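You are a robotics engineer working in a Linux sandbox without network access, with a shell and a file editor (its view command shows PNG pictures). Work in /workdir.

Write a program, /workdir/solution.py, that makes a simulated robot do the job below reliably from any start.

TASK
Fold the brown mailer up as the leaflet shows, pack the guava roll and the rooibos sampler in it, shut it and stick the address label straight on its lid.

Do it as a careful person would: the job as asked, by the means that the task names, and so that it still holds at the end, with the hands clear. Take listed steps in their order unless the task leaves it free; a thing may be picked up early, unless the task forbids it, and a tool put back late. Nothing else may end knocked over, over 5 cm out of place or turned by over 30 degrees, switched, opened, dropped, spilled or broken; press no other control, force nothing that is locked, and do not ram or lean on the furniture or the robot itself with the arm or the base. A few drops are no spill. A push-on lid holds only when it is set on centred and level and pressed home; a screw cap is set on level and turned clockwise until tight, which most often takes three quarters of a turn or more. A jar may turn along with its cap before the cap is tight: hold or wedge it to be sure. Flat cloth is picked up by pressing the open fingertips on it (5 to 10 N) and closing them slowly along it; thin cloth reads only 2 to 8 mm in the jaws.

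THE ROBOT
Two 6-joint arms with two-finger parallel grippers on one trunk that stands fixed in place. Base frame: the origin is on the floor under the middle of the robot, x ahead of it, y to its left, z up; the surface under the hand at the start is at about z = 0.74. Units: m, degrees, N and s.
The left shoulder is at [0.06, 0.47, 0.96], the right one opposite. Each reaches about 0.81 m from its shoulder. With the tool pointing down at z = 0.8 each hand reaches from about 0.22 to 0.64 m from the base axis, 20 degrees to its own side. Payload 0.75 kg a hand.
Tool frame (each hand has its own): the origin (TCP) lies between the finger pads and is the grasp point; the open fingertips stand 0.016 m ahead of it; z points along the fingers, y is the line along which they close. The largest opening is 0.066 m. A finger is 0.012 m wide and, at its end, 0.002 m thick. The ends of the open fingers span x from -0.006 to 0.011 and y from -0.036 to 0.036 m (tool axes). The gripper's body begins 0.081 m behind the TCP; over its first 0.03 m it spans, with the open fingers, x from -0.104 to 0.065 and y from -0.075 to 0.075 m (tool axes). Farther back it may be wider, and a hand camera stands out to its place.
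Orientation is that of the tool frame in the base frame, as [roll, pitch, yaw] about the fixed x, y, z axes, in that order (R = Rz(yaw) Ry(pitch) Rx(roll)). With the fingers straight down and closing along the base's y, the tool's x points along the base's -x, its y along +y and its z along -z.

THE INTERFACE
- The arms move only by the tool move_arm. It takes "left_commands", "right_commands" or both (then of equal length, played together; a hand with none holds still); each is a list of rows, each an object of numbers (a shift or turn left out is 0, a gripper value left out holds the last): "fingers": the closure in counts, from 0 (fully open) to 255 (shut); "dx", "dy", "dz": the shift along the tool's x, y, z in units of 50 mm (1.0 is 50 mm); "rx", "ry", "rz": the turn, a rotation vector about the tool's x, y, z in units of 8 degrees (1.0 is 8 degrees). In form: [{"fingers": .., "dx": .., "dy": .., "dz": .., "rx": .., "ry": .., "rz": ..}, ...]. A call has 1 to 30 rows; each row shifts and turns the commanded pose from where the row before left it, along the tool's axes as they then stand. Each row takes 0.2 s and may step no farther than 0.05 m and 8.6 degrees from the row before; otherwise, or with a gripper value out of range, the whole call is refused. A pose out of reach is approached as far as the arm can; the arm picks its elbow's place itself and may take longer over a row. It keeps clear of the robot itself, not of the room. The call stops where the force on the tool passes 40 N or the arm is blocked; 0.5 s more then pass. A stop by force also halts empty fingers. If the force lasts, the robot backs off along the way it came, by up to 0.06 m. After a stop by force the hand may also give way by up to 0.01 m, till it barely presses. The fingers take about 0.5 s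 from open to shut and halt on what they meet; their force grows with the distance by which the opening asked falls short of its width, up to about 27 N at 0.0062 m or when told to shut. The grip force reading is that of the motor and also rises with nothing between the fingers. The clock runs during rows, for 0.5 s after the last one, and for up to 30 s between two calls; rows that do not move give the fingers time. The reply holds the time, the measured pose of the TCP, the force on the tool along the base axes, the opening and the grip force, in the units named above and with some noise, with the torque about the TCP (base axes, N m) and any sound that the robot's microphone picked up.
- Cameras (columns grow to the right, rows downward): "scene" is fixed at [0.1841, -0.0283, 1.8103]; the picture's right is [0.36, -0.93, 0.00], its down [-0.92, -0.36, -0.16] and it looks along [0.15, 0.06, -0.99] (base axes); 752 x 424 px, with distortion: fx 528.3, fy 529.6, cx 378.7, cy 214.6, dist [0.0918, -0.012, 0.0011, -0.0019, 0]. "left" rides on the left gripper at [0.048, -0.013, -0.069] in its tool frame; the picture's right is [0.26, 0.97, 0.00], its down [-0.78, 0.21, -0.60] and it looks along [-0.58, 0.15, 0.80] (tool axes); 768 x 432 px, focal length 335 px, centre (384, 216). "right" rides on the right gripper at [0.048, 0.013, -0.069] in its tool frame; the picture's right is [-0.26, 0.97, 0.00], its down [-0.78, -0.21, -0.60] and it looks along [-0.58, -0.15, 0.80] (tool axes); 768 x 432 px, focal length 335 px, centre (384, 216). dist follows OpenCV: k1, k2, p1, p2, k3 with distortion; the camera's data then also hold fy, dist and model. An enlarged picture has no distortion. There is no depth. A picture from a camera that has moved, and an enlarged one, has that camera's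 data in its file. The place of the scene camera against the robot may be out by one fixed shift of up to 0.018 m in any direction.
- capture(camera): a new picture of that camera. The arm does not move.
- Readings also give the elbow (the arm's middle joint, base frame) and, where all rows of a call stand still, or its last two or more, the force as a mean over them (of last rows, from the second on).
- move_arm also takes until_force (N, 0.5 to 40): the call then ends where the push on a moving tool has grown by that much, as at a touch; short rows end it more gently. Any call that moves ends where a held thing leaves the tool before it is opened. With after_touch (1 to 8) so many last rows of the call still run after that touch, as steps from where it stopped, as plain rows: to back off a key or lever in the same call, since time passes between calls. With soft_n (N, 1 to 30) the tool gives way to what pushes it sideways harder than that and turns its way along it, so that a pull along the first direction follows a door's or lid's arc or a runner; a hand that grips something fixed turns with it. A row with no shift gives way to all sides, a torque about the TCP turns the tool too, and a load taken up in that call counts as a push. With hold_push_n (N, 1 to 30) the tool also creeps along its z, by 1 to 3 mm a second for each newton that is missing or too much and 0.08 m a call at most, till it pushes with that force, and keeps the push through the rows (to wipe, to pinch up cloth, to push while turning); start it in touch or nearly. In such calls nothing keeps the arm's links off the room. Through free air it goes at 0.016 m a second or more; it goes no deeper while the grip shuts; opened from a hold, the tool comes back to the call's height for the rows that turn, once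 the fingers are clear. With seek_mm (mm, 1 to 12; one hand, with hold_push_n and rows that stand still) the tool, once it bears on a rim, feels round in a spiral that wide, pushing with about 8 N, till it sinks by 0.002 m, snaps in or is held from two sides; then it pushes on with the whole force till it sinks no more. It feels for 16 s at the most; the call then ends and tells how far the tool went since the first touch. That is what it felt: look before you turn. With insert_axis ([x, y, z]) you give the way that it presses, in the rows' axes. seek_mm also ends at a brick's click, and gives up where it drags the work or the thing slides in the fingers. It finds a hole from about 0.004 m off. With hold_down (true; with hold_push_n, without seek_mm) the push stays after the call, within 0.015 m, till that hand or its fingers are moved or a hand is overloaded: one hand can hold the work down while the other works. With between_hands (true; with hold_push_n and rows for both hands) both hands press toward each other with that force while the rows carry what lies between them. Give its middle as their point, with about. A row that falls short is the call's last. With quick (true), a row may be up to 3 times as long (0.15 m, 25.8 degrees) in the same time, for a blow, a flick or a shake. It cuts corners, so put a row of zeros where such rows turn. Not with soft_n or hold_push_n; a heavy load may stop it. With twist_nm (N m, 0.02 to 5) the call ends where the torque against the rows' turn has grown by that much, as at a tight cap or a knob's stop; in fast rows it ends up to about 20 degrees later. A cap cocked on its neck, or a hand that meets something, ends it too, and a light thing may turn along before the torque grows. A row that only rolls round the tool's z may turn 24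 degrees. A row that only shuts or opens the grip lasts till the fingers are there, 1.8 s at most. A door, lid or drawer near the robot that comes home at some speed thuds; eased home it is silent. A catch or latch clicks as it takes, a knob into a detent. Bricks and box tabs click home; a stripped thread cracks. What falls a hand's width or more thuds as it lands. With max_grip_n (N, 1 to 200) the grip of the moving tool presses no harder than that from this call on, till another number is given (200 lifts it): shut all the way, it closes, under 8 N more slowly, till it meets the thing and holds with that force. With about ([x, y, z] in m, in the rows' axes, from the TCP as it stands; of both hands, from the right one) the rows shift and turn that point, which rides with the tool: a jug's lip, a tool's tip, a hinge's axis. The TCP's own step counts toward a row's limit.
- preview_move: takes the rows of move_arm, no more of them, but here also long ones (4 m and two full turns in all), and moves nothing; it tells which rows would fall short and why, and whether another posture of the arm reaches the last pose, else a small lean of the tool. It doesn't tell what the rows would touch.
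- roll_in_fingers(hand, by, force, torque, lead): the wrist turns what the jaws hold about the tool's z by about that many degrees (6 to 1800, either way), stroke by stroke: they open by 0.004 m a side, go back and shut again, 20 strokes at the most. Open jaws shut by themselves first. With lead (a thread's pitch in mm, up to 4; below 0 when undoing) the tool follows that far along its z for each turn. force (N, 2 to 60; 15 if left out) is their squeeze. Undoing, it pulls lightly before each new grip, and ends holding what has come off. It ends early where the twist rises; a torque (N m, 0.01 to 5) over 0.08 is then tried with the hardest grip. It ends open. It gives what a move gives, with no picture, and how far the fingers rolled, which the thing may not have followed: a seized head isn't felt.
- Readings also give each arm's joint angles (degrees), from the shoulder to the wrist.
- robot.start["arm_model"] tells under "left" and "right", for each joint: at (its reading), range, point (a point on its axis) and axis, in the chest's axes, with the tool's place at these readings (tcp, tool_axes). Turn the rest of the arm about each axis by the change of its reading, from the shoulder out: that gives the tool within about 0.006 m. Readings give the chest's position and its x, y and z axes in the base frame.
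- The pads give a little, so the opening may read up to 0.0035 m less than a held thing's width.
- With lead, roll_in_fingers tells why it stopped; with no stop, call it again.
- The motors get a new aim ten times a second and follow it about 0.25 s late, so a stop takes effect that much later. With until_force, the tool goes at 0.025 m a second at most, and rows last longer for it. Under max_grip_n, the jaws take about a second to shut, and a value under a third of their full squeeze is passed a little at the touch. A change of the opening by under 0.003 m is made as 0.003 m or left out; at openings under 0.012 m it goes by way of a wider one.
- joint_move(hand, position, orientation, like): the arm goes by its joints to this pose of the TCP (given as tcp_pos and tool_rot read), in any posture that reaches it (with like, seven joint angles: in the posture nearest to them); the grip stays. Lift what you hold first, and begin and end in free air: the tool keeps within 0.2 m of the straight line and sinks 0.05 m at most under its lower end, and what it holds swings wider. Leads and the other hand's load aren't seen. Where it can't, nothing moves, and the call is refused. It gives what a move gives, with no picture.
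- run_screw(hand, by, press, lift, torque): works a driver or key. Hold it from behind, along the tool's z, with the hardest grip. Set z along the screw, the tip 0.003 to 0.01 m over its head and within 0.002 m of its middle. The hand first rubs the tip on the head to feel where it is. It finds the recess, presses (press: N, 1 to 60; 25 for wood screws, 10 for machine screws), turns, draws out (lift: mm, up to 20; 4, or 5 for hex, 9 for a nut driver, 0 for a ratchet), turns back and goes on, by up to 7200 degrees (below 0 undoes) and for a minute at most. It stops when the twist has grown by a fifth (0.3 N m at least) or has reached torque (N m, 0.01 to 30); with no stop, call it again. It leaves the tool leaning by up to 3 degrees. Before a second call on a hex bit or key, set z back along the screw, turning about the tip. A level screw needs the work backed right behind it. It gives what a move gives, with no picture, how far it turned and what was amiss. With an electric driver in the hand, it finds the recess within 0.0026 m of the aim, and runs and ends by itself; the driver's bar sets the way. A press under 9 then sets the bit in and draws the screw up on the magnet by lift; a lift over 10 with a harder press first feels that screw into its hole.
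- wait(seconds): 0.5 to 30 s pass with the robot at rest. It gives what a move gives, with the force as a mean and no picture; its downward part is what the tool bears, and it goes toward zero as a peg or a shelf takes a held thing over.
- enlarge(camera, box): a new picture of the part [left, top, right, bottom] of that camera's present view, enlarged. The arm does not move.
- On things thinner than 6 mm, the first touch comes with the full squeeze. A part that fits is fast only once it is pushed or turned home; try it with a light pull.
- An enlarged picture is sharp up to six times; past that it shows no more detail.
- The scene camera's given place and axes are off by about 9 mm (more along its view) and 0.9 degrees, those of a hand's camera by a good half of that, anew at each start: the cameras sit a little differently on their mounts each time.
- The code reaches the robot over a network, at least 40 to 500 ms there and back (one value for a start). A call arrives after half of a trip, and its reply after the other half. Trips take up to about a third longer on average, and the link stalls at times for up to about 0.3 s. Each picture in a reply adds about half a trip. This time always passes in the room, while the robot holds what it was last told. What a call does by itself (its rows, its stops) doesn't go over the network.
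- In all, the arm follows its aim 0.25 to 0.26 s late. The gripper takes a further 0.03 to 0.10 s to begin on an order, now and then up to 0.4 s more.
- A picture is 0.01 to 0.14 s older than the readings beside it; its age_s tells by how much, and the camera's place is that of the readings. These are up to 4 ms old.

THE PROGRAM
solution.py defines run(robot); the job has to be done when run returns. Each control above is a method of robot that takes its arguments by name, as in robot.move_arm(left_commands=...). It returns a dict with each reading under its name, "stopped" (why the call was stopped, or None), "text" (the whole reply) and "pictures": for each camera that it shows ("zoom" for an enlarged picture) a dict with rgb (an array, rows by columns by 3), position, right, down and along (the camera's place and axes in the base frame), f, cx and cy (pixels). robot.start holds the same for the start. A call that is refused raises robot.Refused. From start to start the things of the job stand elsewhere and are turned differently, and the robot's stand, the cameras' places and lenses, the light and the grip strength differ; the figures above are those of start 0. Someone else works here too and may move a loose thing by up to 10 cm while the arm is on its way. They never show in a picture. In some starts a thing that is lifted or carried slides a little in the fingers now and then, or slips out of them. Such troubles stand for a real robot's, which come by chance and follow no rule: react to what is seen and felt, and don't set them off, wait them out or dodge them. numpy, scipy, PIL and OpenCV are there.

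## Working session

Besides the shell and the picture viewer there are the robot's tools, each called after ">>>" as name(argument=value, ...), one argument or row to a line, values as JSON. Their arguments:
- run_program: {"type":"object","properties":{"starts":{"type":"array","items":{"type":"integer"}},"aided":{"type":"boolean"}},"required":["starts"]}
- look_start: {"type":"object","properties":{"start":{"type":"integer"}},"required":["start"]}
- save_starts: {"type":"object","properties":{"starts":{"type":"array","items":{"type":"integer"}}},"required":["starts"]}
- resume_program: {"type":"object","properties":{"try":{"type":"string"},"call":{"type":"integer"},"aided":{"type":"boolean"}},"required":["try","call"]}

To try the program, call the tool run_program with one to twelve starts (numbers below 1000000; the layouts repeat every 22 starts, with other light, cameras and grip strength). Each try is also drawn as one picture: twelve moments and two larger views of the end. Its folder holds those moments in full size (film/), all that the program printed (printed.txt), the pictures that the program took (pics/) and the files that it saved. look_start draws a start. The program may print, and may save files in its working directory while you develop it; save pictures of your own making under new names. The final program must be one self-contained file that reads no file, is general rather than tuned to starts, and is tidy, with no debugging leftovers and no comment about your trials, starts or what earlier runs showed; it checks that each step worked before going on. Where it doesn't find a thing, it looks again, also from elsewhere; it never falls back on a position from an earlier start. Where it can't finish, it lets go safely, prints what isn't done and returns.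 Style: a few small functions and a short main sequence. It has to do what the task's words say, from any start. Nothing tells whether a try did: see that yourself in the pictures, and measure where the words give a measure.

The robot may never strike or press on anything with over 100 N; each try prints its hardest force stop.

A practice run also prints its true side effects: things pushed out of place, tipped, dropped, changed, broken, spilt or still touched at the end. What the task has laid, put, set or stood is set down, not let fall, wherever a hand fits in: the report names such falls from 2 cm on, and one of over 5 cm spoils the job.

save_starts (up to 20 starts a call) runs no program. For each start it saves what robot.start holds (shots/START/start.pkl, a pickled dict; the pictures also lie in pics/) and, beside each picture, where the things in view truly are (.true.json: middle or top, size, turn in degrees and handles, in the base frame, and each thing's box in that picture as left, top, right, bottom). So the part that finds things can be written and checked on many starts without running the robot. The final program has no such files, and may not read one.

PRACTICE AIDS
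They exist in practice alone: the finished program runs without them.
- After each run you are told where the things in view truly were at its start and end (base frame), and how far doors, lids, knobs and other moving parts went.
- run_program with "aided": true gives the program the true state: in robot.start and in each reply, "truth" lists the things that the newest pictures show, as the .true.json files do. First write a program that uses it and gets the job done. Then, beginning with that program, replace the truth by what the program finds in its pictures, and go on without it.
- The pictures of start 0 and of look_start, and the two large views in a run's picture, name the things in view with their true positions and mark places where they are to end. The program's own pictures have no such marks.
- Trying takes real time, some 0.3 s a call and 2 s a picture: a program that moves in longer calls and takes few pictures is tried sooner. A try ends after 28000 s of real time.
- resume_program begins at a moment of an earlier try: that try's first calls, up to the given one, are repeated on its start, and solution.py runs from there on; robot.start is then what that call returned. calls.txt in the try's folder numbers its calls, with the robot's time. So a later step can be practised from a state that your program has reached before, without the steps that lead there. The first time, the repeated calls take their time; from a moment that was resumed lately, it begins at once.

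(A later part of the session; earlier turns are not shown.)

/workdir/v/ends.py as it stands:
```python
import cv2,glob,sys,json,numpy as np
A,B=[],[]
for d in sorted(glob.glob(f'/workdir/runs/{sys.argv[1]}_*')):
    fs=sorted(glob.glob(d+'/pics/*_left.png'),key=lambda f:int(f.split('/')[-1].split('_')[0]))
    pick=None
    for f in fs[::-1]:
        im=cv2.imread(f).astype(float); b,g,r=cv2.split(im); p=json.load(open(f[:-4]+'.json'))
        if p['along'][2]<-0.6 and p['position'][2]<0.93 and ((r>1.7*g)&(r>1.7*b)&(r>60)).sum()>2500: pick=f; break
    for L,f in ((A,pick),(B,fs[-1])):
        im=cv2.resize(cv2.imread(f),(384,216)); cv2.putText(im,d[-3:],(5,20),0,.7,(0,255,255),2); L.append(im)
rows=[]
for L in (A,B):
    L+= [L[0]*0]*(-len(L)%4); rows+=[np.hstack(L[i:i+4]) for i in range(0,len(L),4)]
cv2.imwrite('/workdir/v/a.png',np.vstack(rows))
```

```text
truly, at the start (base frame, m): brown mailer middle [0.317, -0.005, 0.741], turned -89.0 degrees; guava roll middle [0.37, 0.349, 0.748], turned 83.0 degrees; brown mailer inside top [0.321, -0.005, 0.743], turned -89.0 degrees; rooibos sampler middle [0.518, 0.34, 0.749], turned 93.0 degrees; address label middle [0.507, -0.332, 0.815], turned -92.0 degrees; brown mailer right outer wall middle [0.32, -0.128, 0.741], turned to -0.0 degrees (shut 90.0, open 0.0); brown mailer right wall top middle [0.321, -0.161, 0.741], turned to 0.0 degrees (shut 90.0, open 0.0); brown mailer right back ear middle [0.405, -0.118, 0.741], turned to 0.0 degrees (shut 90.0, open 0.0); brown mailer right inner wall middle [0.322, -0.193, 0.741], turned to 0.0 degrees (shut 90.0, open 0.0); brown mailer right front ear middle [0.236, -0.122, 0.741], turned to -0.0 degrees (shut 90.0, open 0.0); brown mailer back wall middle [0.404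, -0.003, 0.741], turned to -0.0 degrees (shut 90.0, open 0.0); brown mailer left inner wall middle [0.313, 0.183, 0.741], turned to 0.0 degrees (shut 90.0, open 0.0); brown mailer left back ear middle [0.399, 0.112, 0.741], turned to 0.0 degrees (shut 90.0, open 0.0); brown mailer front wall middle [0.232, -0.007, 0.741], turned to 0.0 degrees (shut 90.0, open 0.0); brown mailer left wall top middle [0.313, 0.151, 0.741], turned to 0.0 degrees (shut 90.0, open 0.0); brown mailer left lid wing middle [0.486, 0.103, 0.741], turned to 0.0 degrees (shut 90.0, open 0.0)
truly, at the end (base frame, m): brown mailer middle [0.41, 0.018, 0.741], turned -92.0 degrees; address label middle [0.409, 0.016, 0.801], turned -92.0 degrees; brown mailer left wall top middle [0.413, 0.108, 0.801], turned to 87.6 degrees (shut 90.0, open 0.0); brown mailer right wall top middle [0.407, -0.072, 0.801], turned to 88.6 degrees (shut 90.0, open 0.0); brown mailer left outer wall middle [0.413, 0.111, 0.771], turned to 89.5 degrees (shut 90.0, open 0.0); brown mailer left front ear middle [0.381, 0.109, 0.77], turned to 89.5 degrees (shut 90.0, open 0.0); brown mailer right outer wall middle [0.407, -0.076, 0.771], turned to 89.5 degrees (shut 90.0, open 0.0); brown mailer left inner wall middle [0.413, 0.104, 0.772], turned to 91.6 degrees (shut 90.0, open 0.0); brown mailer right front ear middle [0.375, -0.071, 0.77], turned to 89.5 degrees (shut 90.0, open 0.0); brown mailer left lid wing middle [0.413, 0.095, 0.778], turned to 103.2 degrees (shut 90.0, open 0.0); brown mailer right inner wall middle [0.407, -0.069, 0.772], turned to 90.7 degrees (shut 90.0, open 0.0); brown mailer right lid wing middle [0.408, -0.059, 0.778], turned to 103.2 degrees (shut 90.0, open 0.0); label feeder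 middle [0.549, -0.334, 0.777], turned -92.0 degrees; brown mailer lid middle [0.411, 0.018, 0.799], turned to 90.8 degrees (shut 90.0, open 0.0); brown mailer tuck flap middle [0.356, 0.02, 0.771], turned to 88.8 degrees (shut 90.0, open 0.0); brown mailer front wall middle [0.353, 0.02, 0.771], turned to 89.5 degrees (shut 90.0, open 0.0)
truly, parts that move: brown mailer right outer wall turns from 90 (shut) to 0 (open) degrees: -0 at the start, -0 to 90.5 on the way, 89.5 at the end; brown mailer right wall top turns from 90 (shut) to 0 (open) degrees: 0 at the start, -0.2 to 99.3 on the way, 88.6 at the end; brown mailer right back ear turns from 90 (shut) to 0 (open) degrees: 0 at the start, -11 to 156.3 on the way, 89.5 at the end; brown mailer right inner wall turns from 90 (shut) to 0 (open) degrees: 0 at the start, 0 to 107.8 on the way, 90.7 at the end; brown mailer right front ear turns from 90 (shut) to 0 (open) degrees: -0 at the start, -11.5 to 154.7 on the way, 89.5 at the end; brown mailer back wall turns from 90 (shut) to 0 (open) degrees: -0 at the start, -0 to 92.4 on the way, 91 at the end; brown mailer left inner wall turns from 90 (shut) to 0 (open) degrees: 0 at the start, 0 to 103.3 on the way, 91.6 at the end; brown mailer left back ear turns from 90 (shut) to 0 (open) degrees: 0 at the start, -11 to 153.2 on the way, 89.5 at the end
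The mailer is folded, packed, shut and labelled.

start 392: the program ran to its end; ended at 1070 s after 594 calls; force stops 1, the hardest at 40 N; side effects: none; picture: runs/119_start392/film.png
truly, at the start (base frame, m): brown mailer middle [0.287, -0.08, 0.741], turned -113.0 degrees; guava roll middle [0.526, 0.202, 0.748], turned -165.0 degrees; brown mailer inside top [0.29, -0.081, 0.743], turned -113.0 degrees; rooibos sampler middle [0.305, 0.228, 0.749], turned -83.0 degrees; address label middle [0.358, -0.407, 0.815], turned -74.0 degrees; brown mailer left inner wall middle [0.36, 0.094, 0.741], turned to 0.0 degrees (shut 90.0, open 0.0); brown mailer left wall top middle [0.348, 0.064, 0.741], turned to 0.0 degrees (shut 90.0, open 0.0); brown mailer left outer wall middle [0.335, 0.034, 0.741], turned to -0.0 degrees (shut 90.0, open 0.0); brown mailer left front ear middle [0.254, 0.059, 0.741], turned to -0.0 degrees (shut 90.0, open 0.0); brown mailer right lid wing middle [0.404, -0.242, 0.741], turned to 0.0 degrees (shut 90.0, open 0.0); brown mailer right back ear middle [0.32, -0.218, 0.741], turned to 0.0 degrees (shut 90.0, open 0.0); brown mailer back wall middle [0.366, -0.113, 0.741], turned to -0.0 degrees (shut 90.0, open 0.0); brown mailer lid middle [0.444, -0.146, 0.741], turned to -0.0 degrees (shut 90.0, open 0.0); brown mailer left back ear middle [0.41, -0.007, 0.741], turned to 0.0 degrees (shut 90.0, open 0.0); brown mailer right outer wall middle [0.239, -0.193, 0.741], turned to -0.0 degrees (shut 90.0, open 0.0); label feeder middle [0.399, -0.395, 0.777], turned -74.0 degrees
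truly, at the end (base frame, m): brown mailer middle [0.412, 0.024, 0.741], turned -92.0 degrees; address label middle [0.412, 0.024, 0.8], turned -91.0 degrees; brown mailer left wall top middle [0.415, 0.114, 0.801], turned to 82.8 degrees (shut 90.0, open 0.0); brown mailer right wall top middle [0.409, -0.066, 0.801], turned to 90.1 degrees (shut 90.0, open 0.0); label feeder middle [0.399, -0.395, 0.777], turned -74.0 degrees; brown mailer left outer wall middle [0.415, 0.117, 0.771], turned to 89.6 degrees (shut 90.0, open 0.0); brown mailer left front ear middle [0.383, 0.115, 0.77], turned to 89.5 degrees (shut 90.0, open 0.0); brown mailer right outer wall middle [0.409, -0.069, 0.771], turned to 89.5 degrees (shut 90.0, open 0.0); white plug middle [0.345, 0.411, 0.746], turned 174.0 degrees; brown mailer left inner wall middle [0.415, 0.11, 0.772], turned to 96.4 degrees (shut 90.0, open 0.0); brown mailer right front ear middle [0.378, -0.065, 0.77], turned to 89.5 degrees (shut 90.0, open 0.0); brown mailer right inner wall middle [0.41, -0.062, 0.771], turned to 89.2 degrees (shut 90.0, open 0.0); brown mailer left lid wing middle [0.415, 0.101, 0.777], turned to 103.2 degrees (shut 90.0, open 0.0); brown mailer right lid wing middle [0.411, -0.053, 0.777], turned to 103.2 degrees (shut 90.0, open 0.0); blue plug middle [0.278, 0.447, 0.746], turned 174.0 degrees; brown mailer lid middle [0.413, 0.024, 0.798], turned to 91.5 degrees (shut 90.0, open 0.0)
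truly, parts that move: brown mailer left inner wall turns from 90 (shut) to 0 (open) degrees: 0 at the start, 0 to 110.6 on the way, 96.4 at the end; brown mailer left wall top turns from 90 (shut) to 0 (open) degrees: 0 at the start, 0 to 86.4 on the way, 82.8 at the end; brown mailer left outer wall turns from 90 (shut) to 0 (open) degrees: -0 at the start, -0.8 to 90.5 on the way, 89.6 at the end; brown mailer left front ear turns from 90 (shut) to 0 (open) degrees: -0 at the start, -12.5 to 151.3 on the way, 89.5 at the end; brown mailer right lid wing turns from 90 (shut) to 0 (open) degrees: 0 at the start, -1.1 to 172 on the way, 103.2 at the end; brown mailer right back ear turns from 90 (shut) to 0 (open) degrees: 0 at the start, -8 to 157.2 on the way, 89.5 at the end; brown mailer back wall turns from 90 (shut) to 0 (open) degrees: -0 at the start, -0 to 92.1 on the way, 90.9 at the end; brown mailer lid turns from 90 (shut) to 0 (open) degrees: -0 at the start, -1.3 to 91.5 on the way, 91.5 at the end
Trying to raise the back wall: stopped in row 4 (left hand): the force on the tool passed its limit at 40 N (the readings are from after the stop); the commanded pose is now the measured one
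The mailer is folded, packed, shut and labelled.

start 393: the program ran to its end; ended at 1115 s after 568 calls; force stops 0; side effects: none; picture: runs/119_start393/film.png
truly, at the start (base frame, m): brown mailer middle [0.295, -0.061, 0.741], turned -73.0 degrees; guava roll middle [0.489, 0.389, 0.748], turned -117.0 degrees; brown mailer inside top [0.299, -0.06, 0.743], turned -73.0 degrees; rooibos sampler middle [0.238, 0.302, 0.749], turned -64.0 degrees; address label middle [0.407, -0.339, 0.815], turned -78.0 degrees; brown mailer back wall middle [0.377, -0.036, 0.741], turned to -0.0 degrees (shut 90.0, open 0.0); brown mailer right back ear middle [0.41, -0.146, 0.741], turned to 0.0 degrees (shut 90.0, open 0.0); brown mailer right outer wall middle [0.332, -0.179, 0.741], turned to -0.0 degrees (shut 90.0, open 0.0); brown mailer right wall top middle [0.342, -0.21, 0.741], turned to 0.0 degrees (shut 90.0, open 0.0); brown mailer left lid wing middle [0.428, 0.089, 0.741], turned to 0.0 degrees (shut 90.0, open 0.0); brown mailer left back ear middle [0.342, 0.074, 0.741], turned to 0.0 degrees (shut 90.0, open 0.0); brown mailer front wall middle [0.213, -0.087, 0.741], turned to 0.0 degrees (shut 90.0, open 0.0); brown mailer lid middle [0.458, -0.01, 0.741], turned to -0.0 degrees (shut 90.0, open 0.0); brown mailer right front ear middle [0.248, -0.196, 0.741], turned to -0.0 degrees (shut 90.0, open 0.0); brown mailer right lid wing middle [0.49, -0.109, 0.741], turned to 0.0 degrees (shut 90.0, open 0.0); brown mailer left inner wall middle [0.239, 0.118, 0.741], turned to 0.0 degrees (shut 90.0, open 0.0)
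truly, at the end (base frame, m): brown mailer middle [0.418, 0.016, 0.741], turned -91.0 degrees; address label middle [0.419, 0.014, 0.801], turned -91.0 degrees; label feeder middle [0.448, -0.33, 0.777], turned -78.0 degrees; brown mailer right wall top middle [0.417, -0.075, 0.801], turned to 89.4 degrees (shut 90.0, open 0.0); brown mailer left wall top middle [0.42, 0.106, 0.801], turned to 85.3 degrees (shut 90.0, open 0.0); brown mailer right outer wall middle [0.417, -0.078, 0.771], turned to 89.5 degrees (shut 90.0, open 0.0); brown mailer left outer wall middle [0.42, 0.109, 0.771], turned to 89.5 degrees (shut 90.0, open 0.0); brown mailer right front ear middle [0.385, -0.074, 0.77], turned to 89.5 degrees (shut 90.0, open 0.0); brown mailer left front ear middle [0.388, 0.106, 0.77], turned to 89.5 degrees (shut 90.0, open 0.0); brown mailer right inner wall middle [0.417, -0.071, 0.772], turned to 89.9 degrees (shut 90.0, open 0.0); brown mailer left inner wall middle [0.419, 0.102, 0.772], turned to 94.0 degrees (shut 90.0, open 0.0); brown mailer right lid wing middle [0.417, -0.061, 0.778], turned to 103.2 degrees (shut 90.0, open 0.0); brown mailer left lid wing middle [0.42, 0.093, 0.778], turned to 103.2 degrees (shut 90.0, open 0.0); brown mailer lid middle [0.419, 0.016, 0.799], turned to 90.7 degrees (shut 90.0, open 0.0); brown mailer tuck flap middle [0.364, 0.016, 0.771], turned to 88.9 degrees (shut 90.0, open 0.0); brown mailer front wall middle [0.361, 0.016, 0.771], turned to 89.4 degrees (shut 90.0, open 0.0)
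truly, parts that move: brown mailer back wall turns from 90 (shut) to 0 (open) degrees: -0 at the start, -0 to 92.4 on the way, 91 at the end; brown mailer right back ear turns from 90 (shut) to 0 (open) degrees: 0 at the start, -9.2 to 155.3 on the way, 89.5 at the end; brown mailer right outer wall turns from 90 (shut) to 0 (open) degrees: -0 at the start, -0 to 90.5 on the way, 89.5 at the end; brown mailer right wall top turns from 90 (shut) to 0 (open) degrees: 0 at the start, -0.2 to 99.3 on the way, 89.4 at the end; brown mailer left lid wing turns from 90 (shut) to 0 (open) degrees: 0 at the start, -5.1 to 172 on the way, 103.2 at the end; brown mailer left back ear turns from 90 (shut) to 0 (open) degrees: 0 at the start, -9.2 to 151.2 on the way, 89.5 at the end; brown mailer front wall turns from 90 (shut) to 0 (open) degrees: 0 at the start, 0 to 141.6 on the way, 89.4 at the end; brown mailer lid turns from 90 (shut) to 0 (open) degrees: -0 at the start, -0.9 to 91.5 on the way, 90.7 at the end
The mailer is folded, packed, shut and labelled.

start 394: the program ran to its end; ended at 1035 s after 571 calls; force stops 0; side effects: none; picture: runs/119_start394/film.png
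truly, at the start (base frame, m): brown mailer middle [0.318, 0.061, 0.741], turned -79.0 degrees; guava roll middle [0.366, 0.344, 0.748], turned 62.0 degrees; brown mailer inside top [0.322, 0.061, 0.743], turned -79.0 degrees; rooibos sampler middle [0.503, 0.347, 0.749], turned -80.0 degrees; address label middle [0.356, -0.339, 0.815], turned -92.0 degrees; brown mailer right outer wall middle [0.341, -0.06, 0.741], turned to -0.0 degrees (shut 90.0, open 0.0); brown mailer right wall top middle [0.347, -0.092, 0.741], turned to 0.0 degrees (shut 90.0, open 0.0); brown mailer right inner wall middle [0.353, -0.124, 0.741], turned to 0.0 degrees (shut 90.0, open 0.0); brown mailer right back ear middle [0.423, -0.036, 0.741], turned to 0.0 degrees (shut 90.0, open 0.0); brown mailer right front ear middle [0.256, -0.068, 0.741], turned to -0.0 degrees (shut 90.0, open 0.0); brown mailer back wall middle [0.402, 0.077, 0.741], turned to -0.0 degrees (shut 90.0, open 0.0); brown mailer front wall middle [0.234, 0.044, 0.741], turned to 0.0 degrees (shut 90.0, open 0.0); brown mailer right lid wing middle [0.506, -0.009, 0.741], turned to 0.0 degrees (shut 90.0, open 0.0); brown mailer left lid wing middle [0.466, 0.195, 0.741], turned to 0.0 degrees (shut 90.0, open 0.0); brown mailer left back ear middle [0.379, 0.189, 0.741], turned to 0.0 degrees (shut 90.0, open 0.0); brown mailer left inner wall middle [0.282, 0.245, 0.741], turned to 0.0 degrees (shut 90.0, open 0.0)
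truly, at the end (base frame, m): brown mailer middle [0.406, 0.021, 0.741], turned -92.0 degrees; address label middle [0.405, 0.02, 0.801], turned -92.0 degrees; label feeder middle [0.398, -0.34, 0.777], turned -92.0 degrees; brown mailer left wall top middle [0.409, 0.111, 0.801], turned to 88.0 degrees (shut 90.0, open 0.0); brown mailer right wall top middle [0.403, -0.069, 0.801], turned to 89.9 degrees (shut 90.0, open 0.0); brown mailer left outer wall middle [0.409, 0.114, 0.771], turned to 89.5 degrees (shut 90.0, open 0.0); brown mailer right outer wall middle [0.403, -0.073, 0.771], turned to 89.5 degrees (shut 90.0, open 0.0); brown mailer left inner wall middle [0.409, 0.107, 0.772], turned to 91.3 degrees (shut 90.0, open 0.0); brown mailer right front ear middle [0.372, -0.068, 0.77], turned to 89.5 degrees (shut 90.0, open 0.0); brown mailer right inner wall middle [0.404, -0.065, 0.772], turned to 89.4 degrees (shut 90.0, open 0.0); brown mailer left lid wing middle [0.409, 0.098, 0.778], turned to 103.2 degrees (shut 90.0, open 0.0); brown mailer right lid wing middle [0.404, -0.056, 0.778], turned to 103.2 degrees (shut 90.0, open 0.0); brown mailer lid middle [0.407, 0.021, 0.799], turned to 90.3 degrees (shut 90.0, open 0.0); brown mailer tuck flap middle [0.352, 0.022, 0.772], turned to 89.3 degrees (shut 90.0, open 0.0); brown mailer front wall middle [0.349, 0.023, 0.771], turned to 89.4 degrees (shut 90.0, open 0.0); brown mailer back wall middle [0.462, 0.019, 0.771], turned to 91.0 degrees (shut 90.0, open 0.0)
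truly, parts that move: brown mailer right outer wall turns from 90 (shut) to 0 (open) degrees: -0 at the start, -0 to 90.4 on the way, 89.5 at the end; brown mailer right wall top turns from 90 (shut) to 0 (open) degrees: 0 at the start, -0.2 to 99.1 on the way, 89.9 at the end; brown mailer right inner wall turns from 90 (shut) to 0 (open) degrees: 0 at the start, 0 to 108.9 on the way, 89.4 at the end; brown mailer right back ear turns from 90 (shut) to 0 (open) degrees: 0 at the start, -11 to 152.8 on the way, 89.5 at the end; brown mailer right front ear turns from 90 (shut) to 0 (open) degrees: -0 at the start, -6.6 to 159.9 on the way, 89.5 at the end; brown mailer back wall turns from 90 (shut) to 0 (open) degrees: -0 at the start, -0 to 92 on the way, 91 at the end; brown mailer front wall turns from 90 (shut) to 0 (open) degrees: 0 at the start, 0 to 139.3 on the way, 89.4 at the end; brown mailer right lid wing turns from 90 (shut) to 0 (open) degrees: 0 at the start, -0.8 to 172 on the way, 103.2 at the end
Trying to pack the guava roll: the guava roll has been moved
The mailer is folded, packed, shut and labelled.
```

```bash
cd /workdir && python v/ends.py 119; cmp solution.py old/solution_built_118.py && cmp solution.py runs/119_start394/solution.py && echo final-is-tested; grep -nE "open\(|pickle|truth|sys\.|import os|start [0-9]|TODO|imwrite" solution.py; grep -n "print(" solution.py; head -22 solution.py; wc -l solution.py
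```

```text
final-is-tested
1815:            print(f"Trying to {what}: {trouble}")
1826:            print("Not done:", "; ".join(what for what, *_ in STEPS[done:]))
1828:    print("The mailer is folded, packed, shut and labelled.")
"""Fold the mailer, pack it, shut it and label it.

Lengths are millimetres, angles degrees, poses 4x4 matrices. The world frame is the robot's
base frame raised to the table top. The mailer's frame has its origin under the middle of its
floor, with u to its right, v toward its lid and w up.
"""
from contextlib import suppress
from copy import copy
from itertools import product
from operator import itemgetter

import cv2
import numpy as np
from scipy.ndimage import distance_transform_edt, map_coordinates
from scipy.optimize import least_squares
from scipy.spatial.transform import Rotation

TABLE = np.array([0.0, 0.0, 740.0])
X, Y, Z = np.eye(3)
LEFT, RIGHT = -1, 1
FRONT, BACK = -1, 1
SIDES = LEFT, RIGHT
1828 solution.py
```

View /workdir/v/a.png

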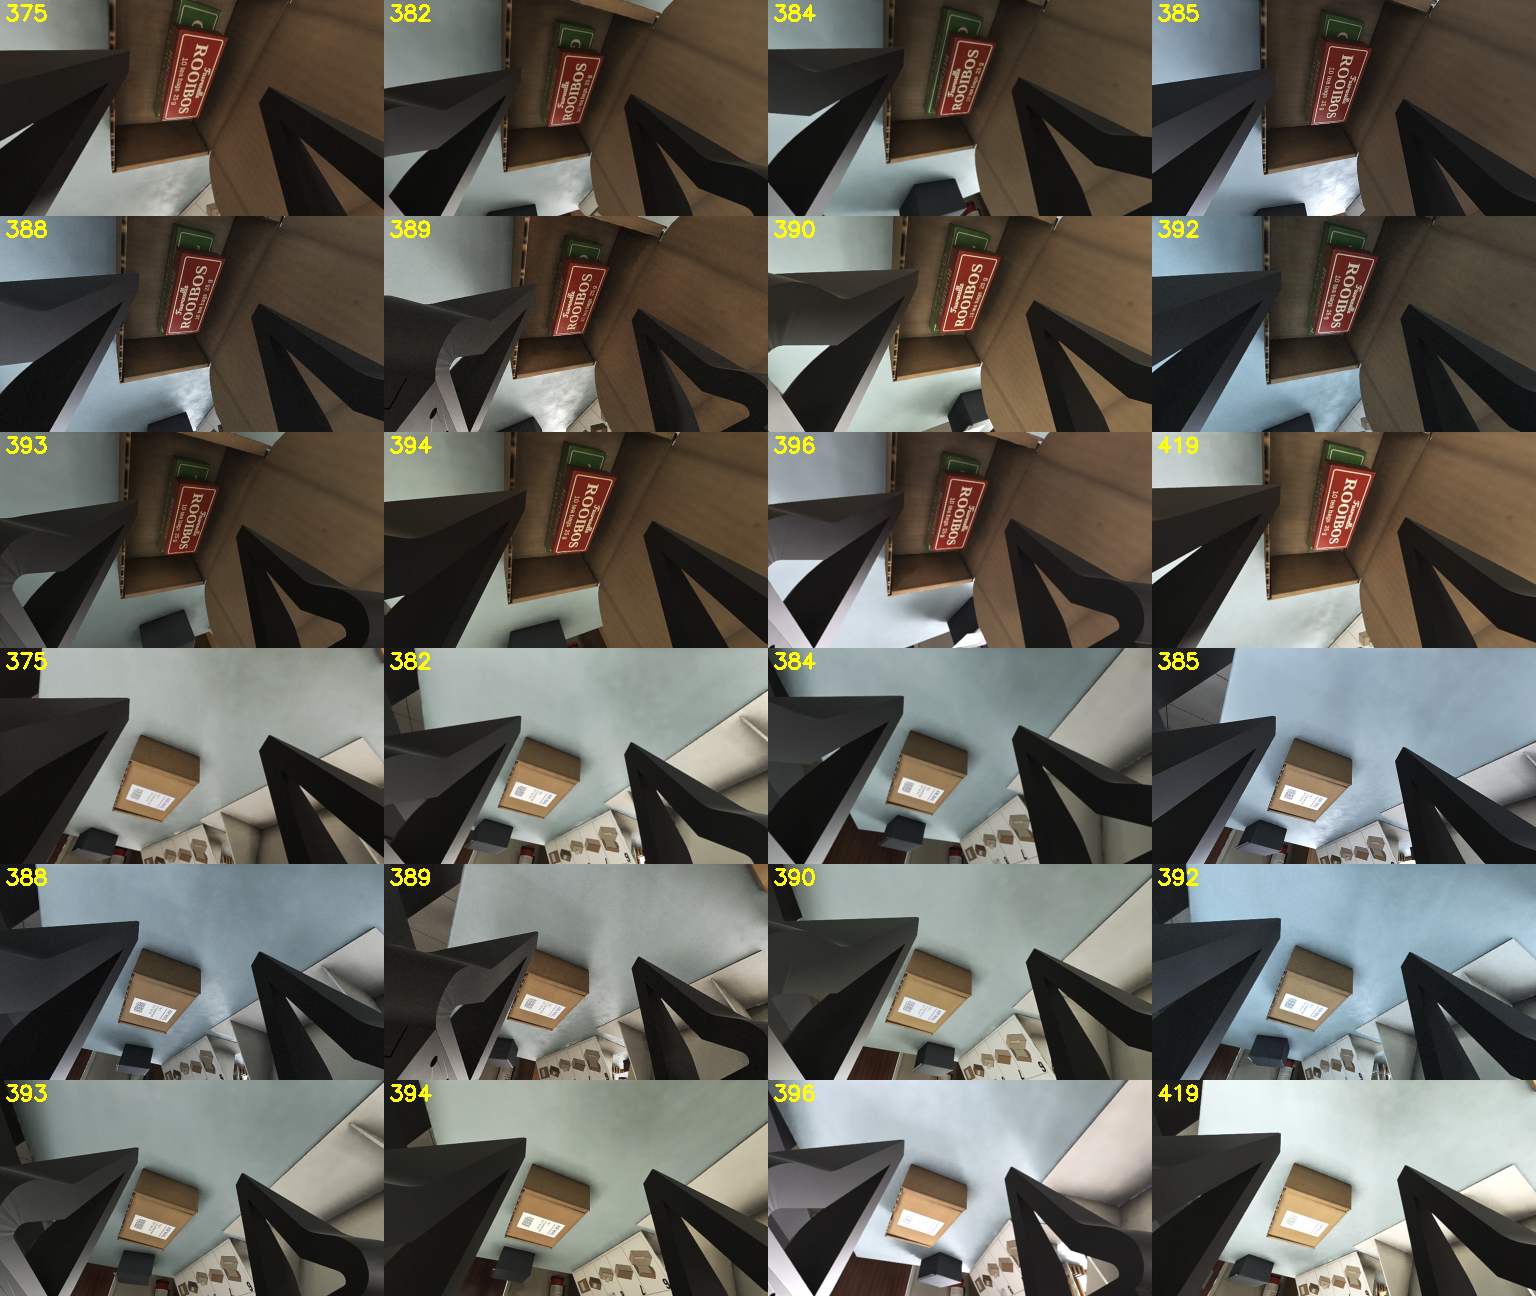

